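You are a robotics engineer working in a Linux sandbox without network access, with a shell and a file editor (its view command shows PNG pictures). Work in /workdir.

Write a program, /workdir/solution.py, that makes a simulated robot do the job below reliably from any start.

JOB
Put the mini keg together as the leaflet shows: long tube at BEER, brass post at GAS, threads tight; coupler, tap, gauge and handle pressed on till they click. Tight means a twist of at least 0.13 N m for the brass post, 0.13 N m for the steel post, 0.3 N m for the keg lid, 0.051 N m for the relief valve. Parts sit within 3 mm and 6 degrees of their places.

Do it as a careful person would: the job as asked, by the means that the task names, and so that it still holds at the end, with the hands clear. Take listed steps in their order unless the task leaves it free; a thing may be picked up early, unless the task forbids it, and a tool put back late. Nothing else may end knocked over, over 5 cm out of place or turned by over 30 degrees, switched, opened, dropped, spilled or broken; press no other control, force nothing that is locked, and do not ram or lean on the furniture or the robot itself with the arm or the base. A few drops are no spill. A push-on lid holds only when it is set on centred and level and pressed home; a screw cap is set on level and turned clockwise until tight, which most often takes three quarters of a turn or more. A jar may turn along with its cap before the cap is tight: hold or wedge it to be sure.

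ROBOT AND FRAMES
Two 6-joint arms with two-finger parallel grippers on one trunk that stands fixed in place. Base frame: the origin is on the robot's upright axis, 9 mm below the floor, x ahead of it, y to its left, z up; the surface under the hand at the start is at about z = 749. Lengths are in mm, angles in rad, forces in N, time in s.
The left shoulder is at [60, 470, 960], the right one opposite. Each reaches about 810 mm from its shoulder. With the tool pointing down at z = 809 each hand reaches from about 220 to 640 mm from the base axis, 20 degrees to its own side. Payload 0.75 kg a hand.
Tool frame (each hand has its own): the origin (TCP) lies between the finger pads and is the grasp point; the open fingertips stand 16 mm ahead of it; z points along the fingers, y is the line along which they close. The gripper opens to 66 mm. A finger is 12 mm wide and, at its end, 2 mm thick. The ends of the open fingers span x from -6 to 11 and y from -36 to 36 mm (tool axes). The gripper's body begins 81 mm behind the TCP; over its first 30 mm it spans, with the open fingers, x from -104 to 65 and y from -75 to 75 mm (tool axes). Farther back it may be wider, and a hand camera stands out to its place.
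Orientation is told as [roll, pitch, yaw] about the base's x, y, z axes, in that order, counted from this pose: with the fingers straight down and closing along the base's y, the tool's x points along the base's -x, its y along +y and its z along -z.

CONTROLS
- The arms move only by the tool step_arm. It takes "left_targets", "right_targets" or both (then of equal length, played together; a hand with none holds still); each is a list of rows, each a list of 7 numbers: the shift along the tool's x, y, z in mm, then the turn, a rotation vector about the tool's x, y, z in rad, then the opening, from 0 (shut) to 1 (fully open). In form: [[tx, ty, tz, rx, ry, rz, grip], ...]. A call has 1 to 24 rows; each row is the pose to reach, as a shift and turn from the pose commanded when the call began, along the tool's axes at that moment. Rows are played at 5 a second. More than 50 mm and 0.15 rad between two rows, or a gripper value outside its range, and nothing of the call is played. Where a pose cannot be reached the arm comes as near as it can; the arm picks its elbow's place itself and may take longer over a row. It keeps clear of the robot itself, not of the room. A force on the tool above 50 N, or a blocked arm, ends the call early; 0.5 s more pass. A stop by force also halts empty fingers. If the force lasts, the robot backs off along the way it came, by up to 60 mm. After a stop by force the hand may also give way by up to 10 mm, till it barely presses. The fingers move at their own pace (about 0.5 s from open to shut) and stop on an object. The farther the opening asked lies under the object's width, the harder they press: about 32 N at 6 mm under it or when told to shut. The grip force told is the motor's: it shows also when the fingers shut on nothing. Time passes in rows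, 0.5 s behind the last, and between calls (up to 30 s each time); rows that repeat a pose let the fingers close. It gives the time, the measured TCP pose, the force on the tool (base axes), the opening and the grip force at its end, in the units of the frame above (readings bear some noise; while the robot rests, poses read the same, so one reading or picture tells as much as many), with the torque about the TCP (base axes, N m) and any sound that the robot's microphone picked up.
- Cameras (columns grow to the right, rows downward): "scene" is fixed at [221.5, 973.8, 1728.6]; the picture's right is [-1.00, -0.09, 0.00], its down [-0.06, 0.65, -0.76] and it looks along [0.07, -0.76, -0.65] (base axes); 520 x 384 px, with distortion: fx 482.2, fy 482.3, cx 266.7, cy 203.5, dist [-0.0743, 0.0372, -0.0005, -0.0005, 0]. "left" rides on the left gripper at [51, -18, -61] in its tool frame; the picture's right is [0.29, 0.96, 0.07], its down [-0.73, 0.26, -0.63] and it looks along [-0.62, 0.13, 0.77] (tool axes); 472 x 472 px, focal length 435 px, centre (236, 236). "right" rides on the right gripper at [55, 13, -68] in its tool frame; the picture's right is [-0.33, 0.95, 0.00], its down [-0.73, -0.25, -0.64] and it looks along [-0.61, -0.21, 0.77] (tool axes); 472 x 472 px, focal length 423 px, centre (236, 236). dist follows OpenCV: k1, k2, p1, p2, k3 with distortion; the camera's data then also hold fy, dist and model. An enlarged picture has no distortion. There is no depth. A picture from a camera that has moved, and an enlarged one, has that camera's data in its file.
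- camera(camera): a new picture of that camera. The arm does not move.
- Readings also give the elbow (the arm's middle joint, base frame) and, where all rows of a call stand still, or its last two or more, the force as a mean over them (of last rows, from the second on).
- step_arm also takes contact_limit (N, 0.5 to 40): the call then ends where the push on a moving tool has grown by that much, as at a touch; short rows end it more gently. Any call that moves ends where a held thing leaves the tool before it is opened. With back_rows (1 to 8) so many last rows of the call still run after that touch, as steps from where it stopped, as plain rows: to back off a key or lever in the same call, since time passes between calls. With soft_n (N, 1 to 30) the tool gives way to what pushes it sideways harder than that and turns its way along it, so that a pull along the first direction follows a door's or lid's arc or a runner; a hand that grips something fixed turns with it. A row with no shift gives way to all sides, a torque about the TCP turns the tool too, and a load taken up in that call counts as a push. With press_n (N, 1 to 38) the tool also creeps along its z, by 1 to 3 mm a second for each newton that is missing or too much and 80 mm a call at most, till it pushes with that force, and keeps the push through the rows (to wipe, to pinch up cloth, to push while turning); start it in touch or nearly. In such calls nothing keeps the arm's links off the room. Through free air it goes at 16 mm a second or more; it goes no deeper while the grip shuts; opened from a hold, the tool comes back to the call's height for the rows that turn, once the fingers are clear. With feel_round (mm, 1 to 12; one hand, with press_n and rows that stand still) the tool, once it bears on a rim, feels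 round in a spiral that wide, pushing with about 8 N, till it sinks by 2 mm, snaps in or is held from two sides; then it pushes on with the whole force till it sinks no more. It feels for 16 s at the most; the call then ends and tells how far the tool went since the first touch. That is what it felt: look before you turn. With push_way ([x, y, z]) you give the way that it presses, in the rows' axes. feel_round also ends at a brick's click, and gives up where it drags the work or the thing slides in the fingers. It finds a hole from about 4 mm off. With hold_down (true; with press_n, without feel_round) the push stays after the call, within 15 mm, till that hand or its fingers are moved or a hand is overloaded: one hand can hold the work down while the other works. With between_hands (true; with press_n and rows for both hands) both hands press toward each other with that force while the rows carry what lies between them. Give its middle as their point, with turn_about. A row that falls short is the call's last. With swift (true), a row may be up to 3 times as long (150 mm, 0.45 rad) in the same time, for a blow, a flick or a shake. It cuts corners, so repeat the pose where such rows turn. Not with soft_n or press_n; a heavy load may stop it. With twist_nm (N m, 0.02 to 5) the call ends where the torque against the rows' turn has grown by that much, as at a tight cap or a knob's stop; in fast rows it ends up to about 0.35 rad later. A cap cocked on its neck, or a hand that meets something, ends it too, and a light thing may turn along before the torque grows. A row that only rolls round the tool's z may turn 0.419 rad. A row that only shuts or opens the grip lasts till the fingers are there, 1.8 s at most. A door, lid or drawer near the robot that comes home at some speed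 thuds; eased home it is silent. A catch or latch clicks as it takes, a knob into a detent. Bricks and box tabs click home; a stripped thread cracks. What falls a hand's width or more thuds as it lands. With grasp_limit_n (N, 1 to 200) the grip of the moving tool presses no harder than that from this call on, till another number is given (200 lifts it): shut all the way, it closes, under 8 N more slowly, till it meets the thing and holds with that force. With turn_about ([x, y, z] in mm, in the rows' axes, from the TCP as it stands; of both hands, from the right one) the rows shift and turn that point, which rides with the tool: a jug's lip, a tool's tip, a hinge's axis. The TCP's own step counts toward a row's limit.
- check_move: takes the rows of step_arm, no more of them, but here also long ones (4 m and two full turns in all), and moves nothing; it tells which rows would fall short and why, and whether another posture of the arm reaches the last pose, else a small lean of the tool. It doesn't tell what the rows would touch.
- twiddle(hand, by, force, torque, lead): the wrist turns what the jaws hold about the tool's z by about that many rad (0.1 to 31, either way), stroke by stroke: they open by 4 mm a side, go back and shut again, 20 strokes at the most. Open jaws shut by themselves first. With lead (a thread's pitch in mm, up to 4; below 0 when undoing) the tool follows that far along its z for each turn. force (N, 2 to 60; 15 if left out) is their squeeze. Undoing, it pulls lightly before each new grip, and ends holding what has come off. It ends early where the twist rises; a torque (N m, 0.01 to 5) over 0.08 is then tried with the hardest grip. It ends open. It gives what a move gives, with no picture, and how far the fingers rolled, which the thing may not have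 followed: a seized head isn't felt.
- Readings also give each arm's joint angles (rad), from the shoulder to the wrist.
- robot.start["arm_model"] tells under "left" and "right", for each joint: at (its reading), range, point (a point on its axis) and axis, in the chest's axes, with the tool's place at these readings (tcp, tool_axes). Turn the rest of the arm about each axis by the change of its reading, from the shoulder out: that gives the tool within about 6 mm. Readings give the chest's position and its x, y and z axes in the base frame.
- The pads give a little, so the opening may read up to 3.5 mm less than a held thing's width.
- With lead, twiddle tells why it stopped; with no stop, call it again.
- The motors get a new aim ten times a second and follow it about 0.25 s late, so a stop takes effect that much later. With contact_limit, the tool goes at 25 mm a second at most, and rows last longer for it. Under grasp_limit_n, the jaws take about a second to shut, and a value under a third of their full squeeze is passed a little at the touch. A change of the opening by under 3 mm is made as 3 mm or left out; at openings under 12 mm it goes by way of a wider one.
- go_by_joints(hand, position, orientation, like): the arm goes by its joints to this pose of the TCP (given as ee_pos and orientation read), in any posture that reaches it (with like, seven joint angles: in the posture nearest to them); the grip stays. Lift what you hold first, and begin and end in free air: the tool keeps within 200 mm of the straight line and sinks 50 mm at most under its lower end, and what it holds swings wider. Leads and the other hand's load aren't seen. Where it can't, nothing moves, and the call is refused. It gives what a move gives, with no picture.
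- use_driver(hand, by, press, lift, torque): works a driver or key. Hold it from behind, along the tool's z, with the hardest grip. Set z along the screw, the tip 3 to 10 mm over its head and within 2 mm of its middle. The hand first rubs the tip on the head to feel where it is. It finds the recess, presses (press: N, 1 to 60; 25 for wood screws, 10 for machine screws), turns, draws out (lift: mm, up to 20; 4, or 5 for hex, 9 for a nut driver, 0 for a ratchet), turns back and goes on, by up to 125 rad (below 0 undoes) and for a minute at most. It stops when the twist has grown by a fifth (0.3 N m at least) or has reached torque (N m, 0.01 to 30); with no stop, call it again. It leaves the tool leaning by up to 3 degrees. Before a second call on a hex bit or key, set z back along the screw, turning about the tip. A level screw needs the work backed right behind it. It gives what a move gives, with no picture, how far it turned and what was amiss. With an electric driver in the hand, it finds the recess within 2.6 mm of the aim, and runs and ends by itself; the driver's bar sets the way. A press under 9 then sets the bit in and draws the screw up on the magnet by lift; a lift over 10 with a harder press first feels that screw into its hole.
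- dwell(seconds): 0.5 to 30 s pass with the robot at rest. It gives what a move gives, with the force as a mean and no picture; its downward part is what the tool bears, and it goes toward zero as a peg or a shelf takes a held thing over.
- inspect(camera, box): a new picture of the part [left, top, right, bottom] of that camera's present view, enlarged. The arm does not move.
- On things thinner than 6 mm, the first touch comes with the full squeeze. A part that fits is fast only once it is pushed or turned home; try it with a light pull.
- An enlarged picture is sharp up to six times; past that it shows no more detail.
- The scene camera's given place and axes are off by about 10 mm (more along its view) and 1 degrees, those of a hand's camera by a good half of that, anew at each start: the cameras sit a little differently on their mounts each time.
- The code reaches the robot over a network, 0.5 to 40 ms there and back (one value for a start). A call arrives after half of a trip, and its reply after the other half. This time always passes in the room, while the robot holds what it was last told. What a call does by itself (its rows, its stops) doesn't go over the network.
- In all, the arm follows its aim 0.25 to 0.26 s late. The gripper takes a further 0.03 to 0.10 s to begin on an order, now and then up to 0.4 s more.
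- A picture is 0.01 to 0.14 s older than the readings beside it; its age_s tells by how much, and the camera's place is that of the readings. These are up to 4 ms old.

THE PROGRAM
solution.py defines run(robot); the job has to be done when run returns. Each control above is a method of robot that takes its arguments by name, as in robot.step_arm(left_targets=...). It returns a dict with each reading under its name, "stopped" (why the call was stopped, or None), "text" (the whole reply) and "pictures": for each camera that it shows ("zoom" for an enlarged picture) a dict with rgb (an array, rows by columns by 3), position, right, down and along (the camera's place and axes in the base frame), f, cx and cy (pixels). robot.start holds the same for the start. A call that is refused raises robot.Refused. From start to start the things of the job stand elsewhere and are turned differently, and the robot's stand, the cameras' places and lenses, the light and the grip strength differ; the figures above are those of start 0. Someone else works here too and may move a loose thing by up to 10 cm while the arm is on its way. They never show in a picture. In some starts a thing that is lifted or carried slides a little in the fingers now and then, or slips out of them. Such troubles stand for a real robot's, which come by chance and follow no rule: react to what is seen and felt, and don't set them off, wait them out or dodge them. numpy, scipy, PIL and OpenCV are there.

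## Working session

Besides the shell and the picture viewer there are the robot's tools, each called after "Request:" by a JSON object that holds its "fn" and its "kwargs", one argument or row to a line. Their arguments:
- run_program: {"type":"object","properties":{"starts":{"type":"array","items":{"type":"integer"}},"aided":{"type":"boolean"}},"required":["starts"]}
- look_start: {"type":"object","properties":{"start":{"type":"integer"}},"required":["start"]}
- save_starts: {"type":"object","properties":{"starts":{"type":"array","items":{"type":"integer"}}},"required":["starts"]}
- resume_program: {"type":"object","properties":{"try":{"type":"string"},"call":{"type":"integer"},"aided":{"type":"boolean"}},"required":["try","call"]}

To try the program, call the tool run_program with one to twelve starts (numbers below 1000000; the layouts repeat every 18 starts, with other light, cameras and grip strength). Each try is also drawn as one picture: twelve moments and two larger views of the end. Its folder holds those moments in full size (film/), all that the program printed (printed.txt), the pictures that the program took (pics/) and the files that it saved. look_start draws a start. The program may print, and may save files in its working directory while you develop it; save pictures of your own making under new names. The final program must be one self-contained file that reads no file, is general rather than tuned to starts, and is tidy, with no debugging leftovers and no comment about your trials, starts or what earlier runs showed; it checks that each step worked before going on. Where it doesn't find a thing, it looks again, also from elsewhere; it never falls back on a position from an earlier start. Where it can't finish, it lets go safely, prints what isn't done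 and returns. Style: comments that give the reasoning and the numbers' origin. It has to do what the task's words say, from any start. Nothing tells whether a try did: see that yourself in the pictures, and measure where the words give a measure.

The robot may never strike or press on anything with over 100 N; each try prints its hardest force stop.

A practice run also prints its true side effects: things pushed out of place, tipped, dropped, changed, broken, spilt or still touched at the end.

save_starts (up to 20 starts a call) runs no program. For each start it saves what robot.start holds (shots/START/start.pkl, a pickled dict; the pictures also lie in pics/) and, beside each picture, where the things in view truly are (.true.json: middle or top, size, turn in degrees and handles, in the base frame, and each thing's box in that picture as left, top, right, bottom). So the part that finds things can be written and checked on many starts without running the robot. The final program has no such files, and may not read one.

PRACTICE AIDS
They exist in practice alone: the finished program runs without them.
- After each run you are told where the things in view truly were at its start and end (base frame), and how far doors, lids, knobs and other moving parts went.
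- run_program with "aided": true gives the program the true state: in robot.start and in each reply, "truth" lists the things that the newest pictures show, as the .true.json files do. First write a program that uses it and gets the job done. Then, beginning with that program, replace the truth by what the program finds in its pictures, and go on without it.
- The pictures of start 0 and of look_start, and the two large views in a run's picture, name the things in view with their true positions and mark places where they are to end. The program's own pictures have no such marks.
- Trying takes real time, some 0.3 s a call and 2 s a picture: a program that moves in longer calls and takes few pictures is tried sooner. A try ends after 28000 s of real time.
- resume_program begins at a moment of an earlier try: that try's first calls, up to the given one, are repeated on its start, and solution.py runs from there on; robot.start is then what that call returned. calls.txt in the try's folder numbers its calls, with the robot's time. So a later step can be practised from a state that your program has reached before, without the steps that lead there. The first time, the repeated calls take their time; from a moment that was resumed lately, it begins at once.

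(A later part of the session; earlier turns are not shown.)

Request:
{"fn": "run_program", "kwargs": {
  "starts": [62,63,64,65,66,67,68,69,70,71,72,73],
  "aided": true
}}

```text
start 62: the program ran to its end; ended at 2561 s after 1831 calls; force stops 0; side effects: none; picture: runs/051_start62/film.png
truly, at the start (base frame, mm): mini keg middle [425.0, -139.0, 815.0], turned 12.0 degrees; short gas tube middle [660.0, 63.0, 756.0], turned -74.0 degrees; poppet middle [480.0, 142.0, 770.0], turned -61.0 degrees; long dip tube middle [562.0, 210.0, 810.0], turned -108.0 degrees; poppet middle [439.0, 107.0, 770.0], turned -113.0 degrees; lid seal middle [411.0, -343.0, 753.0], turned -105.0 degrees; brass post middle [297.0, -19.0, 744.0], turned 100.0 degrees; gas coupler middle [488.0, -357.0, 746.0], turned -112.0 degrees; steel post middle [389.0, 76.0, 744.0], turned -150.0 degrees; beer tap middle [463.0, -498.0, 743.0], turned -23.0 degrees; keg lid middle [410.0, 276.0, 745.0], turned -97.0 degrees; relief valve middle [292.0, 93.0, 743.0], turned 34.0 degrees; pressure gauge middle [246.0, -586.0, 742.0], turned 53.0 degrees; tap handle middle [409.0, -556.0, 743.0], turned -43.0 degrees; drying board middle [393.0, -408.0, 743.0], turned -105.0 degrees; tube rack middle [499.0, 157.0, 748.0], turned -140.0 degrees
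truly, at the end (base frame, mm): mini keg middle [275.0, -89.0, 815.0], turned 10.0 degrees; short gas tube middle [213.0, -100.0, 870.0], turned -52.0 degrees; poppet middle [338.0, -77.0, 900.0], turned 9.0 degrees; long dip tube middle [338.0, -77.0, 820.0], turned -161.0 degrees; poppet middle [213.0, -100.0, 900.0], turned -156.0 degrees; lid seal middle [276.0, -89.0, 881.0], turned -108.0 degrees; brass post middle [212.0, -101.0, 898.0], turned -157.0 degrees; gas coupler middle [214.0, -108.0, 923.0], turned 10.0 degrees; steel post middle [338.0, -78.0, 898.0], turned -171.0 degrees; beer tap middle [341.0, -94.0, 923.0], turned 11.0 degrees; keg lid middle [275.0, -89.0, 896.0], turned -134.0 degrees; relief valve middle [275.0, -89.0, 914.0], turned -159.0 degrees; pressure gauge middle [212.0, -101.0, 966.0], turned 11.0 degrees; tap handle middle [338.0, -78.0, 971.0], turned -41.0 degrees; drying board middle [393.0, -408.0, 743.0], turned -105.0 degrees; mini keg leaflet middle [654.0, -538.0, 874.0], turned -100.0 degrees
DONE
calls 1831 clock 2561.0 cpu 243 wall 2912

start 63: the program ran to its end; ended at 2640 s after 1829 calls; force stops 0; side effects: none; picture: runs/051_start63/film.png
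truly, at the start (base frame, mm): mini keg middle [515.0, -3.0, 830.0], turned -101.0 degrees; short gas tube middle [732.0, 255.0, 769.0], turned 118.0 degrees; poppet middle [516.0, 197.0, 783.0], turned -76.0 degrees; long dip tube middle [538.0, 304.0, 825.0], turned -127.0 degrees; poppet middle [505.0, 144.0, 783.0], turned 30.0 degrees; lid seal middle [522.0, -236.0, 766.0], turned -75.0 degrees; brass post middle [427.0, 120.0, 757.0], turned -178.0 degrees; gas coupler middle [359.0, 112.0, 759.0], turned -18.0 degrees; steel post middle [379.0, 181.0, 757.0], turned -120.0 degrees; beer tap middle [384.0, -251.0, 756.0], turned 18.0 degrees; keg lid middle [411.0, 425.0, 759.0], turned 110.0 degrees; pressure gauge middle [290.0, -74.0, 755.0], turned -125.0 degrees; tap handle middle [363.0, -328.0, 756.0], turned -101.0 degrees; tube rack middle [521.0, 222.0, 761.0], turned -102.0 degrees; drying board middle [540.0, -303.0, 756.0], turned -75.0 degrees
truly, at the end (base frame, mm): mini keg middle [327.0, -58.0, 830.0], turned -26.0 degrees; short gas tube middle [268.0, -29.0, 886.0], turned 153.0 degrees; poppet middle [386.0, -87.0, 917.0], turned -73.0 degrees; long dip tube middle [386.0, -87.0, 835.0], turned -122.0 degrees; poppet middle [268.0, -29.0, 917.0], turned 22.0 degrees; lid seal middle [327.0, -58.0, 898.0], turned -26.0 degrees; brass post middle [268.0, -29.0, 915.0], turned -130.0 degrees; gas coupler middle [264.0, -35.0, 941.0], turned -26.0 degrees; steel post middle [386.0, -87.0, 915.0], turned -146.0 degrees; beer tap middle [378.0, -102.0, 941.0], turned -27.0 degrees; keg lid middle [327.0, -58.0, 913.0], turned -119.0 degrees; relief valve middle [327.0, -58.0, 932.0], turned -113.0 degrees; pressure gauge middle [268.0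, -29.0, 986.0], turned -26.0 degrees; tap handle middle [386.0, -87.0, 991.0], turned -49.0 degrees; drying board middle [540.0, -303.0, 756.0], turned -75.0 degrees; tube rack middle [520.0, 222.0, 761.0], turned -102.0 degrees
DONE
calls 1829 clock 2640.0 cpu 338 wall 3002

start 64: the program ran to its end; ended at 2423 s after 1713 calls; force stops 0; side effects: none; picture: runs/051_start64/film.png
truly, at the start (base frame, mm): mini keg middle [551.0, 38.0, 819.0], turned -84.0 degrees; short gas tube middle [654.0, 258.0, 756.0], turned 96.0 degrees; poppet middle [475.0, 321.0, 771.0], turned -2.0 degrees; long dip tube middle [434.0, 428.0, 814.0], turned 130.0 degrees; poppet middle [495.0, 268.0, 771.0], turned 150.0 degrees; lid seal middle [561.0, -157.0, 753.0], turned -79.0 degrees; brass post middle [294.0, 98.0, 744.0], turned 99.0 degrees; gas coupler middle [343.0, -303.0, 745.0], turned 148.0 degrees; steel post middle [409.0, 164.0, 744.0], turned 109.0 degrees; beer tap middle [491.0, -304.0, 743.0], turned -76.0 degrees; keg lid middle [331.0, 321.0, 745.0], turned 20.0 degrees; relief valve middle [355.0, 242.0, 742.0], turned 115.0 degrees; pressure gauge middle [355.0, -193.0, 741.0], turned 164.0 degrees; tap handle middle [396.0, -87.0, 743.0], turned -59.0 degrees; drying board middle [576.0, -229.0, 742.0], turned -79.0 degrees; tube rack middle [465.0, 345.0, 748.0], turned -69.0 degrees
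truly, at the end (base frame, mm): mini keg middle [351.0, 20.0, 819.0], turned -89.0 degrees; short gas tube middle [350.0, 88.0, 878.0], turned 38.0 degrees; poppet middle [350.0, 88.0, 910.0], turned 46.0 degrees; long dip tube middle [353.0, -49.0, 824.0], turned -152.0 degrees; poppet middle [353.0, -49.0, 910.0], turned 152.0 degrees; gas coupler middle [342.0, 88.0, 935.0], turned -89.0 degrees; steel post middle [352.0, -49.0, 908.0], turned 29.0 degrees; beer tap middle [335.0, -49.0, 935.0], turned -88.0 degrees; keg lid middle [351.0, 20.0, 906.0], turned -44.0 degrees; relief valve middle [351.0, 20.0, 925.0], turned -147.0 degrees; pressure gauge middle [350.0, 88.0, 982.0], turned -88.0 degrees; tap handle middle [352.0, -49.0, 987.0], turned -51.0 degrees; tube rack middle [463.0, 345.0, 748.0], turned -69.0 degrees
DONE
calls 1713 clock 2423.0 cpu 277 wall 2762

start 65: the program ran to its end; ended at 2870 s after 2384 calls; force stops 0; side effects: none; picture: runs/051_start65/film.png
truly, at the start (base frame, mm): mini keg middle [480.0, -27.0, 813.0], turned -145.0 degrees; short gas tube middle [420.0, 235.0, 754.0], turned -51.0 degrees; poppet middle [648.0, 229.0, 767.0], turned -158.0 degrees; long dip tube middle [673.0, 333.0, 808.0], turned -27.0 degrees; poppet middle [635.0, 177.0, 767.0], turned 71.0 degrees; lid seal middle [570.0, -192.0, 751.0], turned -93.0 degrees; brass post middle [424.0, 183.0, 742.0], turned 9.0 degrees; gas coupler middle [433.0, -195.0, 743.0], turned -5.0 degrees; steel post middle [530.0, 343.0, 747.0], turned 139.0 degrees; beer tap middle [330.0, -249.0, 741.0], turned -30.0 degrees; keg lid middle [545.0, 205.0, 743.0], turned -72.0 degrees; relief valve middle [519.0, 453.0, 740.0], turned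 55.0 degrees; pressure gauge middle [484.0, -280.0, 740.0], turned -101.0 degrees; tap handle middle [383.0, -340.0, 741.0], turned -144.0 degrees; tube rack middle [653.0, 252.0, 745.0], turned -104.0 degrees
truly, at the end (base frame, mm): mini keg middle [363.0, -24.0, 813.0], turned -83.0 degrees; short gas tube middle [354.0, 39.0, 868.0], turned -142.0 degrees; poppet middle [371.0, -87.0, 898.0], turned 165.0 degrees; long dip tube middle [371.0, -87.0, 818.0], turned 19.0 degrees; poppet middle [354.0, 39.0, 898.0], turned -59.0 degrees; lid seal middle [363.0, -24.0, 880.0], turned -54.0 degrees; brass post middle [354.0, 40.0, 896.0], turned 62.0 degrees; gas coupler middle [356.0, 46.0, 923.0], turned 158.0 degrees; steel post middle [371.0, -88.0, 896.0], turned -117.0 degrees; beer tap middle [330.0, -249.0, 741.0], turned -30.0 degrees; keg lid middle [363.0, -24.0, 894.0], turned -51.0 degrees; relief valve middle [363.0, -24.0, 913.0], turned 37.0 degrees; pressure gauge middle [484.0, -280.0, 740.0], turned -101.0 degrees
GAVE UP the left arm has no free way coupler
calls 2384 clock 2870.4 cpu 497 wall 3860

start 66: the program ran to its end; ended at 2764 s after 2091 calls; force stops 0; side effects: none; picture: runs/051_start66/film.png
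truly, at the start (base frame, mm): mini keg middle [384.0, -101.0, 819.0], turned 55.0 degrees; short gas tube middle [558.0, 210.0, 759.0], turned -65.0 degrees; poppet middle [461.0, 186.0, 773.0], turned 15.0 degrees; long dip tube middle [443.0, 293.0, 814.0], turned -152.0 degrees; poppet middle [470.0, 132.0, 773.0], turned -146.0 degrees; lid seal middle [501.0, -263.0, 756.0], turned -89.0 degrees; gas coupler middle [614.0, 5.0, 749.0], turned 3.0 degrees; steel post middle [303.0, 91.0, 747.0], turned -178.0 degrees; beer tap middle [418.0, -464.0, 746.0], turned -28.0 degrees; keg lid middle [316.0, 194.0, 749.0], turned -114.0 degrees; relief valve middle [357.0, 100.0, 746.0], turned 27.0 degrees; pressure gauge middle [577.0, -267.0, 745.0], turned 41.0 degrees; tap handle middle [424.0, -374.0, 746.0], turned 31.0 degrees; tube rack middle [457.0, 210.0, 751.0], turned -80.0 degrees; drying board middle [502.0, -332.0, 746.0], turned -89.0 degrees
truly, at the end (base frame, mm): mini keg middle [289.0, -98.0, 819.0], turned 22.0 degrees; short gas tube middle [229.0, -123.0, 875.0], turned 11.0 degrees; poppet middle [350.0, -75.0, 906.0], turned -54.0 degrees; long dip tube middle [349.0, -75.0, 824.0], turned 180.0 degrees; poppet middle [229.0, -123.0, 906.0], turned -84.0 degrees; lid seal middle [289.0, -98.0, 887.0], turned -54.0 degrees; brass post middle [228.0, -122.0, 904.0], turned 15.0 degrees; gas coupler middle [230.0, -129.0, 930.0], turned 19.0 degrees; steel post middle [350.0, -74.0, 904.0], turned -58.0 degrees; beer tap middle [356.0, -90.0, 930.0], turned 22.0 degrees; keg lid middle [289.0, -98.0, 902.0], turned -81.0 degrees; relief valve middle [289.0, -98.0, 921.0], turned 6.0 degrees; pressure gauge middle [228.0, -122.0, 974.0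], turned 22.0 degrees; tap handle middle [350.0, -74.0, 979.0], turned 38.0 degrees; drying board middle [502.0, -332.0, 746.0], turned -89.0 degrees; tube rack middle [456.0, 211.0, 751.0], turned -80.0 degrees
DONE
calls 2091 clock 2764.1 cpu 498 wall 3699

start 67: the program ran to its end; ended at 2221 s after 1812 calls; force stops 0; side effects: none; picture: runs/051_start67/film.png
truly, at the start (base frame, mm): mini keg middle [500.0, -13.0, 820.0], turned -86.0 degrees; short gas tube middle [559.0, 367.0, 761.0], turned -42.0 degrees; poppet middle [546.0, 193.0, 775.0], turned -139.0 degrees; long dip tube middle [537.0, 299.0, 815.0], turned 98.0 degrees; poppet middle [550.0, 141.0, 775.0], turned -53.0 degrees; lid seal middle [508.0, -264.0, 759.0], turned -86.0 degrees; brass post middle [470.0, 130.0, 749.0], turned -62.0 degrees; gas coupler middle [404.0, -179.0, 751.0], turned -77.0 degrees; steel post middle [444.0, 244.0, 749.0], turned -141.0 degrees; beer tap middle [323.0, -320.0, 749.0], turned 78.0 degrees; keg lid middle [366.0, 159.0, 751.0], turned -62.0 degrees; relief valve middle [318.0, -1.0, 748.0], turned -163.0 degrees; pressure gauge middle [566.0, -160.0, 748.0], turned -54.0 degrees; tap handle middle [604.0, -289.0, 749.0], turned 9.0 degrees; tube rack middle [544.0, 217.0, 753.0], turned -85.0 degrees; drying board middle [512.0, -331.0, 748.0], turned -86.0 degrees
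truly, at the end (base frame, mm): mini keg middle [330.0, -25.0, 820.0], turned -87.0 degrees; poppet middle [334.0, -88.0, 904.0], turned 149.0 degrees; long dip tube middle [334.0, -88.0, 824.0], turned 168.0 degrees; poppet middle [326.0, 38.0, 904.0], turned -51.0 degrees; lid seal middle [329.0, -25.0, 885.0], turned 179.0 degrees; brass post middle [326.0, 39.0, 902.0], turned 161.0 degrees; gas coupler middle [320.0, 38.0, 926.0], turned -86.0 degrees; steel post middle [333.0, -88.0, 902.0], turned -137.0 degrees; beer tap middle [317.0, -89.0, 926.0], turned -87.0 degrees; keg lid middle [330.0, -25.0, 900.0], turned 62.0 degrees; relief valve middle [330.0, -25.0, 918.0], turned -47.0 degrees; pressure gauge middle [326.0, 39.0, 970.0], turned -87.0 degrees; tap handle middle [333.0, -88.0, 975.0], turned -49.0 degrees; drying board middle [512.0, -331.0, 749.0], turned -86.0 degrees
DONE
calls 1812 clock 2220.5 cpu 248 wall 2811

start 68: the program ran to its end; ended at 2125 s after 1520 calls; force stops 0; side effects: none; picture: runs/051_start68/film.png
truly, at the start (base frame, mm): mini keg middle [474.0, -4.0, 823.0], turned 145.0 degrees; short gas tube middle [696.0, 150.0, 757.0], turned 121.0 degrees; poppet middle [529.0, 264.0, 772.0], turned -90.0 degrees; long dip tube middle [549.0, 382.0, 817.0], turned 147.0 degrees; poppet middle [519.0, 205.0, 772.0], turned -149.0 degrees; lid seal middle [607.0, -226.0, 754.0], turned -92.0 degrees; brass post middle [301.0, 129.0, 744.0], turned 137.0 degrees; gas coupler middle [475.0, -228.0, 746.0], turned 128.0 degrees; steel post middle [341.0, 238.0, 744.0], turned 140.0 degrees; beer tap middle [395.0, -277.0, 743.0], turned 172.0 degrees; keg lid middle [373.0, 434.0, 745.0],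 turned 124.0 degrees; relief valve middle [415.0, 152.0, 742.0], turned 162.0 degrees; pressure gauge middle [381.0, -363.0, 742.0], turned -86.0 degrees; tap handle middle [630.0, -115.0, 743.0], turned 113.0 degrees; tube rack middle [533.0, 291.0, 748.0], turned -100.0 degrees
truly, at the end (base frame, mm): mini keg middle [372.0, -38.0, 823.0], turned 115.0 degrees; short gas tube middle [403.0, -102.0, 884.0], turned 134.0 degrees; poppet middle [403.0, -102.0, 917.0], turned -139.0 degrees; long dip tube middle [343.0, 27.0, 828.0], turned 97.0 degrees; poppet middle [342.0, 26.0, 917.0], turned -168.0 degrees; lid seal middle [372.0, -38.0, 897.0], turned -36.0 degrees; brass post middle [403.0, -102.0, 915.0], turned 148.0 degrees; gas coupler middle [410.0, -99.0, 943.0], turned 115.0 degrees; steel post middle [342.0, 27.0, 915.0], turned 103.0 degrees; beer tap middle [359.0, 34.0, 943.0], turned 114.0 degrees; keg lid middle [372.0, -38.0, 913.0], turned 13.0 degrees; relief valve middle [372.0, -38.0, 933.0], turned 19.0 degrees; pressure gauge middle [403.0, -102.0, 992.0], turned 115.0 degrees; tap handle middle [342.0, 27.0, 997.0], turned 136.0 degrees; tube rack middle [532.0, 291.0, 748.0], turned -100.0 degrees
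DONE
calls 1520 clock 2125.0 cpu 218 wall 2590

start 69: the program ran to its end; ended at 844 s after 279 calls; force stops 0; side effects: none; picture: runs/051_start69/film.png
truly, at the start (base frame, mm): mini keg middle [473.0, 62.0, 821.0], turned -8.0 degrees; short gas tube middle [631.0, 314.0, 759.0], turned -110.0 degrees; poppet middle [513.0, 311.0, 773.0], turned 12.0 degrees; long dip tube middle [513.0, 424.0, 816.0], turned -59.0 degrees; poppet middle [513.0, 255.0, 773.0], turned -123.0 degrees; lid seal middle [409.0, -233.0, 756.0], turned -71.0 degrees; brass post middle [437.0, 375.0, 746.0], turned -4.0 degrees; gas coupler middle [323.0, 53.0, 748.0], turned 179.0 degrees; steel post middle [320.0, 127.0, 746.0], turned -78.0 degrees; beer tap middle [307.0, -81.0, 745.0], turned 152.0 degrees; keg lid middle [283.0, 402.0, 747.0], turned -110.0 degrees; relief valve middle [263.0, 313.0, 744.0], turned -70.0 degrees; pressure gauge middle [449.0, -339.0, 754.0], turned 74.0 degrees; tap handle middle [534.0, -100.0, 745.0], turned -127.0 degrees; tube rack middle [513.0, 337.0, 750.0], turned -90.0 degrees; drying board middle [431.0, -301.0, 745.0], turned -71.0 degrees
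truly, at the end (base frame, mm): mini keg middle [473.0, 62.0, 821.0], turned -8.0 degrees; short gas tube middle [631.0, 314.0, 759.0], turned -110.0 degrees; poppet middle [513.0, 311.0, 773.0], turned 12.0 degrees; long dip tube middle [513.0, 424.0, 816.0], turned -59.0 degrees; poppet middle [513.0, 255.0, 773.0], turned -123.0 degrees; lid seal middle [409.0, -233.0, 756.0], turned -71.0 degrees; brass post middle [437.0, 375.0, 746.0], turned -4.0 degrees; gas coupler middle [323.0, 53.0, 748.0], turned 179.0 degrees; steel post middle [373.0, 500.0, 746.0], turned -58.0 degrees; beer tap middle [307.0, -81.0, 745.0], turned 152.0 degrees; keg lid middle [283.0, 402.0, 747.0], turned -110.0 degrees; relief valve middle [263.0, 313.0, 744.0], turned -70.0 degrees; pressure gauge middle [449.0, -339.0, 754.0], turned 74.0 degrees; tap handle middle [534.0, -100.0, 745.0], turned -127.0 degrees; drying board middle [431.0, -301.0, 745.0], turned -71.0 degrees; tube rack middle [513.0, 337.0, 750.0], turned -90.0 degrees
GAVE UP the left arm has no free way None
calls 279 clock 844.5 cpu 655 wall 1599

start 70: the program ran to its end; ended at 2085 s after 1571 calls; force stops 0; side effects: none; picture: runs/051_start70/film.png
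truly, at the start (base frame, mm): mini keg middle [439.0, -92.0, 820.0], turned 65.0 degrees; short gas tube middle [624.0, 132.0, 762.0], turned 104.0 degrees; poppet middle [485.0, 219.0, 776.0], turned -142.0 degrees; long dip tube middle [481.0, 326.0, 816.0], turned -169.0 degrees; poppet middle [488.0, 166.0, 776.0], turned -42.0 degrees; lid seal middle [450.0, -287.0, 759.0], turned -95.0 degrees; brass post middle [347.0, 156.0, 750.0], turned 33.0 degrees; gas coupler middle [326.0, -268.0, 752.0], turned -104.0 degrees; steel post middle [453.0, 100.0, 750.0], turned -164.0 degrees; beer tap middle [556.0, -360.0, 749.0], turned -38.0 degrees; keg lid middle [258.0, 311.0, 751.0], turned -162.0 degrees; relief valve middle [297.0, 40.0, 748.0], turned -52.0 degrees; pressure gauge middle [249.0, -250.0, 748.0], turned 82.0 degrees; tap handle middle [406.0, -518.0, 749.0], turned -41.0 degrees; tube rack middle [484.0, 244.0, 754.0], turned -87.0 degrees; drying board middle [444.0, -354.0, 749.0], turned -95.0 degrees
truly, at the end (base frame, mm): mini keg middle [291.0, -26.0, 820.0], turned 61.0 degrees; short gas tube middle [260.0, -82.0, 875.0], turned 147.0 degrees; poppet middle [260.0, -83.0, 905.0], turned 160.0 degrees; long dip tube middle [322.0, 29.0, 825.0], turned 149.0 degrees; poppet middle [322.0, 29.0, 905.0], turned -74.0 degrees; brass post middle [260.0, -82.0, 903.0], turned 25.0 degrees; gas coupler middle [266.0, -85.0, 928.0], turned 62.0 degrees; steel post middle [322.0, 30.0, 903.0], turned -65.0 degrees; beer tap middle [336.0, 22.0, 928.0], turned 61.0 degrees; keg lid middle [291.0, -26.0, 901.0], turned -96.0 degrees; relief valve middle [291.0, -26.0, 919.0], turned -110.0 degrees; pressure gauge middle [260.0, -82.0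, 972.0], turned 63.0 degrees; tap handle middle [322.0, 30.0, 976.0], turned -153.0 degrees; drying board middle [444.0, -354.0, 749.0], turned -95.0 degrees; tube rack middle [482.0, 244.0, 754.0], turned -88.0 degrees
DONE
calls 1571 clock 2084.7 cpu 224 wall 2570

start 71: the program ran to its end; ended at 2226 s after 1544 calls; force stops 0; side effects: none; picture: runs/051_start71/film.png
truly, at the start (base frame, mm): mini keg middle [486.0, -59.0, 816.0], turned -70.0 degrees; short gas tube middle [453.0, 255.0, 757.0], turned 21.0 degrees; poppet middle [378.0, 196.0, 770.0], turned 7.0 degrees; long dip tube middle [336.0, 295.0, 811.0], turned 180.0 degrees; poppet middle [399.0, 147.0, 770.0], turned 92.0 degrees; lid seal middle [587.0, -281.0, 754.0], turned -37.0 degrees; brass post middle [409.0, 42.0, 745.0], turned -149.0 degrees; gas coupler middle [605.0, -159.0, 746.0], turned -20.0 degrees; steel post middle [358.0, 88.0, 745.0], turned -123.0 degrees; beer tap middle [392.0, -203.0, 744.0], turned 132.0 degrees; relief valve middle [602.0, 85.0, 743.0], turned -101.0 degrees; pressure gauge middle [475.0, -359.0, 743.0], turned -161.0 degrees; tap handle middle [495.0, -317.0, 744.0], turned -135.0 degrees; tube rack middle [368.0, 218.0, 748.0], turned -67.0 degrees; drying board middle [641.0, -322.0, 744.0], turned -37.0 degrees
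truly, at the end (base frame, mm): mini keg middle [295.0, -36.0, 816.0], turned -71.0 degrees; short gas tube middle [274.0, 25.0, 871.0], turned -12.0 degrees; poppet middle [273.0, 24.0, 901.0], turned 57.0 degrees; long dip tube middle [316.0, -96.0, 821.0], turned -147.0 degrees; poppet middle [316.0, -97.0, 901.0], turned 97.0 degrees; lid seal middle [296.0, -36.0, 883.0], turned 0.0 degrees; brass post middle [274.0, 25.0, 900.0], turned -166.0 degrees; gas coupler middle [267.0, 23.0, 925.0], turned -70.0 degrees; steel post middle [316.0, -97.0, 900.0], turned 74.0 degrees; beer tap middle [301.0, -102.0, 925.0], turned -71.0 degrees; keg lid middle [295.0, -36.0, 898.0], turned 115.0 degrees; relief valve middle [295.0, -36.0, 916.0], turned 135.0 degrees; pressure gauge middle [274.0, 25.0, 969.0], turned -71.0 degrees; tap handle middle [316.0, -97.0, 974.0], turned -94.0 degrees; tube rack middle [368.0, 220.0, 748.0], turned -67.0 degrees
DONE
calls 1544 clock 2225.8 cpu 299 wall 2773

start 72: the program ran to its end; ended at 2043 s after 1446 calls; force stops 0; side effects: none; picture: runs/051_start72/film.png
truly, at the start (base frame, mm): mini keg middle [440.0, -117.0, 830.0], turned -115.0 degrees; short gas tube middle [617.0, 46.0, 772.0], turned -85.0 degrees; poppet middle [507.0, 101.0, 785.0], turned 74.0 degrees; long dip tube middle [471.0, 200.0, 825.0], turned -150.0 degrees; poppet middle [525.0, 52.0, 785.0], turned 25.0 degrees; lid seal middle [447.0, -370.0, 769.0], turned -98.0 degrees; brass post middle [279.0, 132.0, 760.0], turned -163.0 degrees; gas coupler middle [518.0, -445.0, 761.0], turned 103.0 degrees; steel post middle [264.0, 30.0, 760.0], turned 171.0 degrees; beer tap middle [270.0, -130.0, 759.0],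 turned 132.0 degrees; keg lid middle [285.0, 212.0, 761.0], turned 82.0 degrees; relief valve middle [449.0, 285.0, 758.0], turned -124.0 degrees; pressure gauge middle [558.0, -329.0, 758.0], turned 26.0 degrees; tap handle middle [383.0, -334.0, 759.0], turned 155.0 degrees; tube rack middle [499.0, 123.0, 764.0], turned -70.0 degrees; drying board middle [438.0, -436.0, 759.0], turned -98.0 degrees
truly, at the end (base frame, mm): mini keg middle [290.0, -143.0, 830.0], turned -170.0 degrees; short gas tube middle [352.0, -133.0, 884.0], turned -125.0 degrees; poppet middle [352.0, -133.0, 913.0], turned -49.0 degrees; long dip tube middle [228.0, -153.0, 834.0], turned -92.0 degrees; poppet middle [228.0, -153.0, 913.0], turned -100.0 degrees; lid seal middle [290.0, -144.0, 895.0], turned -9.0 degrees; brass post middle [352.0, -132.0, 911.0], turned -169.0 degrees; gas coupler middle [351.0, -126.0, 936.0], turned -169.0 degrees; steel post middle [228.0, -154.0, 911.0], turned -123.0 degrees; beer tap middle [225.0, -138.0, 936.0], turned -170.0 degrees; keg lid middle [290.0, -143.0, 910.0], turned -85.0 degrees; relief valve middle [290.0, -143.0, 927.0], turned -18.0 degrees; pressure gauge middle [352.0, -132.0, 979.0], turned -170.0 degrees; tap handle middle [228.0, -154.0, 984.0], turned -58.0 degrees; drying board middle [438.0, -436.0, 759.0], turned -98.0 degrees
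DONE
calls 1446 clock 2043.2 cpu 179 wall 2563

start 73: the program ran to its end; ended at 2160 s after 1492 calls; force stops 0; side effects: none; picture: runs/051_start73/film.png
truly, at the start (base frame, mm): mini keg middle [402.0, -98.0, 826.0], turned -84.0 degrees; short gas tube middle [643.0, 76.0, 764.0], turned 89.0 degrees; poppet middle [585.0, 1.0, 778.0], turned -24.0 degrees; long dip tube middle [574.0, 113.0, 821.0], turned 50.0 degrees; poppet middle [591.0, -55.0, 778.0], turned 49.0 degrees; lid seal middle [477.0, -346.0, 761.0], turned -91.0 degrees; brass post middle [378.0, 120.0, 751.0], turned 166.0 degrees; gas coupler middle [391.0, -596.0, 753.0], turned -70.0 degrees; steel post middle [285.0, 48.0, 751.0], turned -103.0 degrees; beer tap middle [265.0, -339.0, 750.0], turned 38.0 degrees; keg lid middle [420.0, 279.0, 753.0], turned 59.0 degrees; relief valve middle [406.0, 55.0, 750.0], turned 114.0 degrees; pressure gauge middle [549.0, -478.0, 749.0], turned -138.0 degrees; tap handle middle [265.0, -437.0, 750.0], turned 125.0 degrees; tube rack middle [583.0, 26.0, 755.0], turned -84.0 degrees; drying board middle [476.0, -418.0, 750.0], turned -91.0 degrees
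truly, at the end (base frame, mm): mini keg middle [317.0, -131.0, 826.0], turned -159.0 degrees; short gas tube middle [381.0, -105.0, 884.0], turned 132.0 degrees; poppet middle [381.0, -105.0, 916.0], turned 42.0 degrees; long dip tube middle [255.0, -156.0, 831.0], turned -4.0 degrees; poppet middle [255.0, -156.0, 916.0], turned 118.0 degrees; brass post middle [381.0, -106.0, 914.0], turned -103.0 degrees; gas coupler middle [378.0, -99.0, 941.0], turned -157.0 degrees; steel post middle [254.0, -156.0, 914.0], turned -121.0 degrees; beer tap middle [248.0, -139.0, 941.0], turned -159.0 degrees; keg lid middle [317.0, -131.0, 912.0], turned -177.0 degrees; relief valve middle [317.0, -131.0, 931.0], turned 160.0 degrees; pressure gauge middle [381.0, -106.0, 987.0], turned -159.0 degrees; tap handle middle [254.0, -156.0, 992.0], turned -77.0 degrees; drying board middle [476.0, -418.0, 750.0], turned -91.0 degrees
DONE
calls 1492 clock 2160.4 cpu 275 wall 2581
```

```bash
cd /workdir; tools/TT 051; python3 tools/tightplot.py 051
```

```text
== 62: [steel post] #682 !poppet is not seen on its tube |

== 63: [] #369 >> row 6 (left hand): SLIP|

== 64: [valve ] #1123 !valve is no longer where it was |

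== 65: [long tube] #346 !long tube does not go on |[brass post] #589 >> row 6 (left hand): SLIP|[brass post] #726 !right arm has no free way |[coupler ] #1476 !coupler does not go on |[coupler ] #1617 !coupler does not go on |[coupler ] #1746 !coupler does not go on |[coupler ] #1917 !coupler does not go on |[coupler ] #2060 !coupler does not go on |[coupler ] #2214 !coupler does not go on |[coupler ] #2242 >> row 6 (right hand): SLIP|[coupler ] #2383 !left arm has no free way |

== 66: [coupler ] #1284 !coupler does not go on |[coupler ] #1436 !coupler does not go on |[coupler ] #1580 !coupler does not go on |

== 67: [long tube] #383 !long tube does not go on |

== 68: [handle ] #1485 !right arm has no free way |

== 69: [] #229 !left arm has no free way |[] #236 !left arm has no free way |[] #243 !left arm has no free way |[] #250 !left arm has no free way |[] #257 !left arm has no free way |[] #264 !left arm has no free way |[] #271 !left arm has no free way |[] #278 !left arm has no free way |

== 70: [handle ] #1534 !right arm has no free way |

== 71: [seal ] #804 !left arm has no free way |[seal ] #804 !left arm has no free way |

== 72: 
== 73: 
```

View /tmp/m.png

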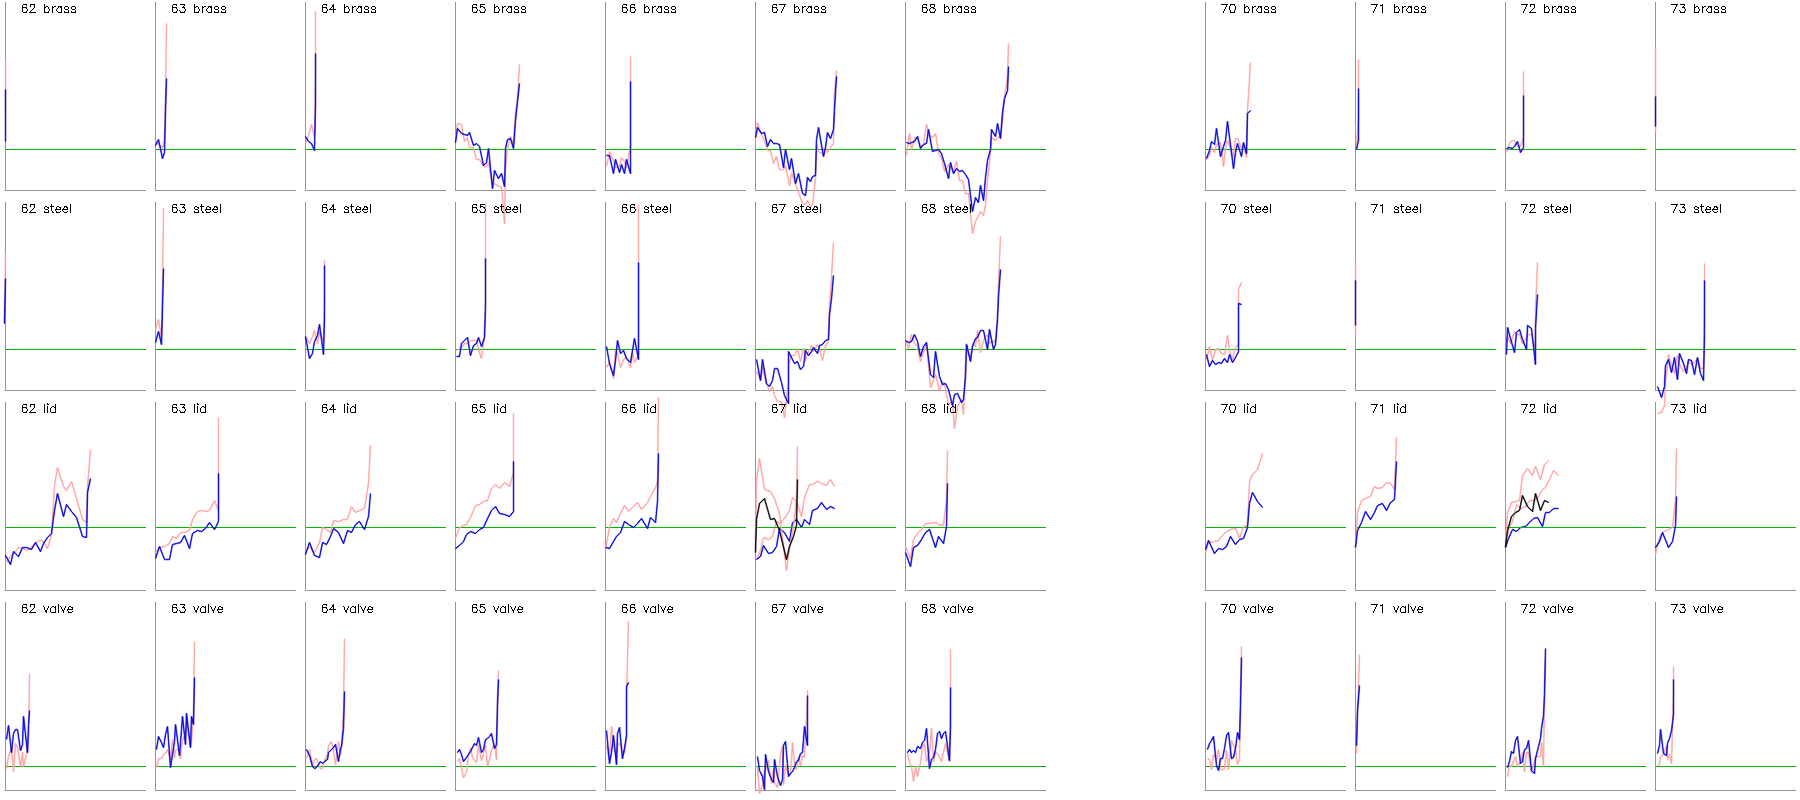

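```bash
cd /workdir && python3 - <<'E'
import pickle,glob,collections
c=collections.Counter()
for d in sorted(glob.glob('/workdir/runs/051_start*')):
    for x in pickle.load(open(d+'/calls.pkl','rb'))[0]:
        r=x[3]
        if isinstance(r,dict) and r.get('heard'): c[str(r['heard'])[:60]]+=1
print(c)
E
tools/L 051 69 195 236 | cut -c1-200; tools/L 051 65 1290 1476 | grep -v "keg \|aim\|  in \[" | cut -c1-190 | head -70
```

```text
Counter({'snap': 40})
#199 examine steel post 0.61 [0.62 0.62 0.97] [0.13 -0.04 -0.14] [-1. 0.01 0.02]
#199 plan steel post left 3.80 True tilt 1.57 19.75 [366.48 514.75 745.61] 0.0
#203 relook 0.64 173.34 [-0.16 -0.04 -0.22 0.00 0.00 0.00]
#205 aim [-0.48 -0.71 0.75]
#207 aim [-0.00 0.62 -0.03]
#208 in [0.28 0.39 -0.20]
#210 squeeze steel post 18.4 19.75 [-0.09 0. 0.]
#215 in hand 0.71 142.43 0.98 [-0.67 0.26 -1.93 -0.03 -0.02 0.00] [-158.59 400.64 -106.81]
#217 aim [-0.88 -0.11 -0.25]
#218 lower [-1.60 -0.22 1.92] 2.74 [0.8 0.3 1.7]
#219 lower [0.48 -0.01 0.85] -0.07 [-5.9 -0.7 8.7]
#224 stand [300. 100. 889.32] -0.26 2.95 inf ['coupler']
#229 examine coupler 0.59 [0.46 0.65 0.85] [0.11 0.21 0.17] [0.94 0.31 -0.06]
#229 plan coupler left 14.05 True tilt 0.69 32.60 [514.45 524.96 751.24] -0.05
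#229 TROUBLE the left arm has no free way 
#231 keg 0.83 343.78 [0.00 0.07 -0.00]
#231 stand [300. 100. 889.32] -0.26 2.95 inf ['coupler']
#236 examine coupler 0.58 [0.61 0.65 0.86] [0.18 0.04 0.06] [0.94 0.31 -0.06]
#236 plan coupler left 16.04 True tilt 0.69 32.60 [514.45 524.96 751.24] -0.05
#236 TROUBLE the left arm has no free way 
#1298 in [-0.23 0.23 -0.08]
#1300 squeeze valve 17.6 18.51 [0.18 0.40 -0.00]
#1302 tighten 1 [-0.10 0.10 0.2 0.00 -0. -0.01] [0.7 1.2 2.4] 0.06 17.6
#1303 tighten 2 [0.09 0.20 0.10 0.00 -0.00 -0.02] [3.5 5.1 13.] 0.06 17.6
#1304 tighten 3 [0.09 0.20 0.09 0.00 -0.00 -0.03] [2.8 4.9 14.1] 0.04 17.6
#1305 tighten 4 [0.00 0.21 0.11 0. -0.00 -0.05] [3.3 4.2 12.7] 0.02 17.6
#1306 tighten 5 [0. 0.20 0.11 0. -0.00 -0.06] [3.7 5.4 14.6] 0.03 17.6
#1307 tighten 6 [-0.09 0.20 0.1 0. -0. -0.07] [-2. -1.4 6.] 0.07 17.6
#1308 tighten 7 [-0.00 0.30 0.1 0.00 -0.00 -0.08] [2.7 4.7 13.6] 0.09 17.6
#1309 tighten 8 [-0.00 0.30 0.10 0.00 -0.00 -0.09] [2.8 4.3 13.6] 0.07 17.6
#1310 tighten 9 [-0.10 0.20 0.09 0.00 0. -0.11] [-3. -1.9 5.6] 0.06 17.6
#1311 tighten 10 [-0.00 0.40 0.09 0.00 -0. -0.12] [3.9 5. 14.1] 0.05 17.6
#1312 tighten 11 [-0.19 0.31 0.10 0. -0.00 -0.13] [-1.9 -2.9 6.3] 0.09 17.6
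#1313 tighten 12 [-0.2 0.30 0.09 0. 0. -0.15] [-1.6 -1.5 6.3] 0.06 17.6
#1314 tighten 13 [-0.10 0.40 -0.00 0.00 -0. -0.16] [2.9 5.1 13.9] 0.07 17.6
#1315 tighten 14 [-0.20 0.30 0.08 0.00 -0. -0.17] [-2.7 -1.3 6.3] 0.09 17.6
#1316 tighten 15 [-0.10 0.50 -0.00 0.00 -0.00 -0.18] [4.4 4.6 13.2] 0.04 17.6
#1317 tighten 16 [-0.20 0.40 0.09 0.00 -0. -0.19] [-1.6 -2.5 5.8] 0.06 17.6
#1318 tighten 17 [-0.10 0.50 -0.00 0.00 -0.00 -0.20] [3.8 4.6 13.7] 0.08 17.6
#1319 tighten 18 [-0.20 0.50 0.08 0.00 0. -0.22] [1.7 1.5 10.7] 0.09 17.6
#1320 tighten 19 [-0.30 0.50 0.07 0.00 0.00 -0.23] [-1.8 -2.3 6.4] 0.06 17.6
#1321 tighten 20 [-0.20 0.60 -0.02 0.00 0.00 -0.24] [3.6 5.2 14.] 0.20 17.6
#1322 tighten 21 [-0.30 0.50 -0.01 0.00 -0. -0.24] [-1.4 -2. 6.9] 0.25 17.6
#1322 stroke valve True 2 -2.60 0.25 [0.57 -2.59 0.32]
#1331 on seat valve 0.68 143.60 0.81 [0.11 21.97 0.00 1.31]
#1332 TRUTH valve [([367.0, -26.0, 913.0], 34.0, 0, [900.0, 925.0])]
#1333 CHECKPOINT p8 1333
#1333 ===== coupler
#1333 stand [380. -30. 877.18] 0.0 3.32 2.62 []
#1339 examine coupler 0.51 [0.63 0.54 0.92] [-0.64 0.45 0.38] [0.93 0.34 -0.05]
#1339 plan coupler right 2.5 True tilt 0.87 30.97 [365.51 34.02 894.72] 1.0
#1341 relook 0.67 208.46 [-0.85 -0.30 -0.77 0.01 0.00 0.00]
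#1344 in [0.15 -0.08 0.44]
#1346 squeeze coupler 30.0 30.97 [0.09 0.01 0.00]
#1354 in hand 0.46 314.71 0.82 [0.39 -0.78 0.00 0.01 -0.00 0.04] [-61.65 -0.70 52.54]
#1354 sits [1.10 52.54 0.01 0.04]
#1360 in hand 0.41 355.25 0.79 [-0.23 0.29 0.10 0.01 0.00 0.01] [-63.03 0.34 36.50]
#1360 sits [0.42 36.50 0.01 0.00]
#1361 lower [-0.07 -0.20 12.67] 14.89 [1.5 -0.3 1.9]
#1362 lower [-0.45 0.13 6.88] 7.67 [0.1 -1. 1.8]
#1363 lower [-0.09 0.44 3.89] 1.88 [2.5 0.2 7.7]
#1365 lower [0.08 0.51 4.22] 0.0 [6.4 4.2 1.1]
#1367 lower [-0.15 0.33 10.28] 6.17 [5.8 4.2 -0.1]
#1369 lower [-0.17 -0.36 10.20] 10.65 [0.5 -0.8 1.]
#1370 lower [-0.24 0.46 5.20] 5.20 [0.6 1.4 1.9]
#1371 lower [-0.34 0.41 4.09] 0.20 [-0.6 -1.2 6.]
#1376 in hand 0.43 356.48 0.81 [-0.53 0.26 -0.70 -0.00 -0.00 0.04] [-62.46 -0.35 26.83]
#1376 sits [0.49 26.83 0.00 0.04]
#1381 in hand 0.5 343.99 0.78 [0.37 -0.03 0.71 0.00 0.00 -0.01] [-61.87 -0.68 44.95]
#1381 sits [1.20 44.95 0.00 0.03]
#1387 in hand 0.41 357.31 0.79 [0.82 -0.30 1.53 -0.00 0.00 -0.01] [-62.20 1.18 37.91]
#1387 sits [1.37 37.91 0.00 -0.01]
#1395 in hand 0.53 355.84 0.81 [-0.22 0.19 -0.84 0. -0.00 -0.00] [-63.28 -0.29 35.96]
#1395 sits [0.56 35.96 0.01 -0.00]
#1396 lower [-0.11 -0.52 13.83] 14.34 [-0.2 0.4 0.5]
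#1397 lower [-0.20 -0.21 7.02] 8.83 [0.1 -0.6 1.2]
#1398 lower [0.14 0.13 4.72] 2.02 [-1.6 -2.6 4.6]
#1399 lower [0.60 0.75 4.71] 0.02 [2. -3.2 12.3]
#1401 lower [0.09 0.38 5.74] 5.24 [1.9 0.2 1.3]
#1403 lower [-0.21 0.16 7.45] 7.81 [1.2 1.1 0.9]
#1404 lower [0.36 0.46 4.75] 2.45 [0.5 -0.9 4.]
#1406 lower [0.18 -0.32 5.45] 5.82 [0.6 0.5 2.]
#1407 lower [0.65 0.35 4.64] 0.45 [-0.2 -1. 7.4]
#1412 in hand 0.43 361.57 0.78 [-0.00 0.18 -3.49 -0.00 -0.00 0.00] [-62.32 0.98 24.34]
#1412 sits [1.09 24.34 0.00 0.]
#1417 in hand 0.49 331.00 0.78 [-0.63 0.03 2.96 0.00 0.00 0.01] [-62.42 -0.54 47.83]
#1417 sits [0.80 47.83 0.00 0.01]
#1423 in hand 0.42 357.31 0.79 [0.86 -0.56 1.70 -0.00 0.00 -0.01] [-62.1 0.91 37.91]
#1423 sits [1.20 37.91 0.00 -0.01]
#1429 in hand 0.44 354.94 0.80 [-0.32 0.00 -0.69 0.00 -0. -0.00] [-62.76 -0.10 36.20]
```

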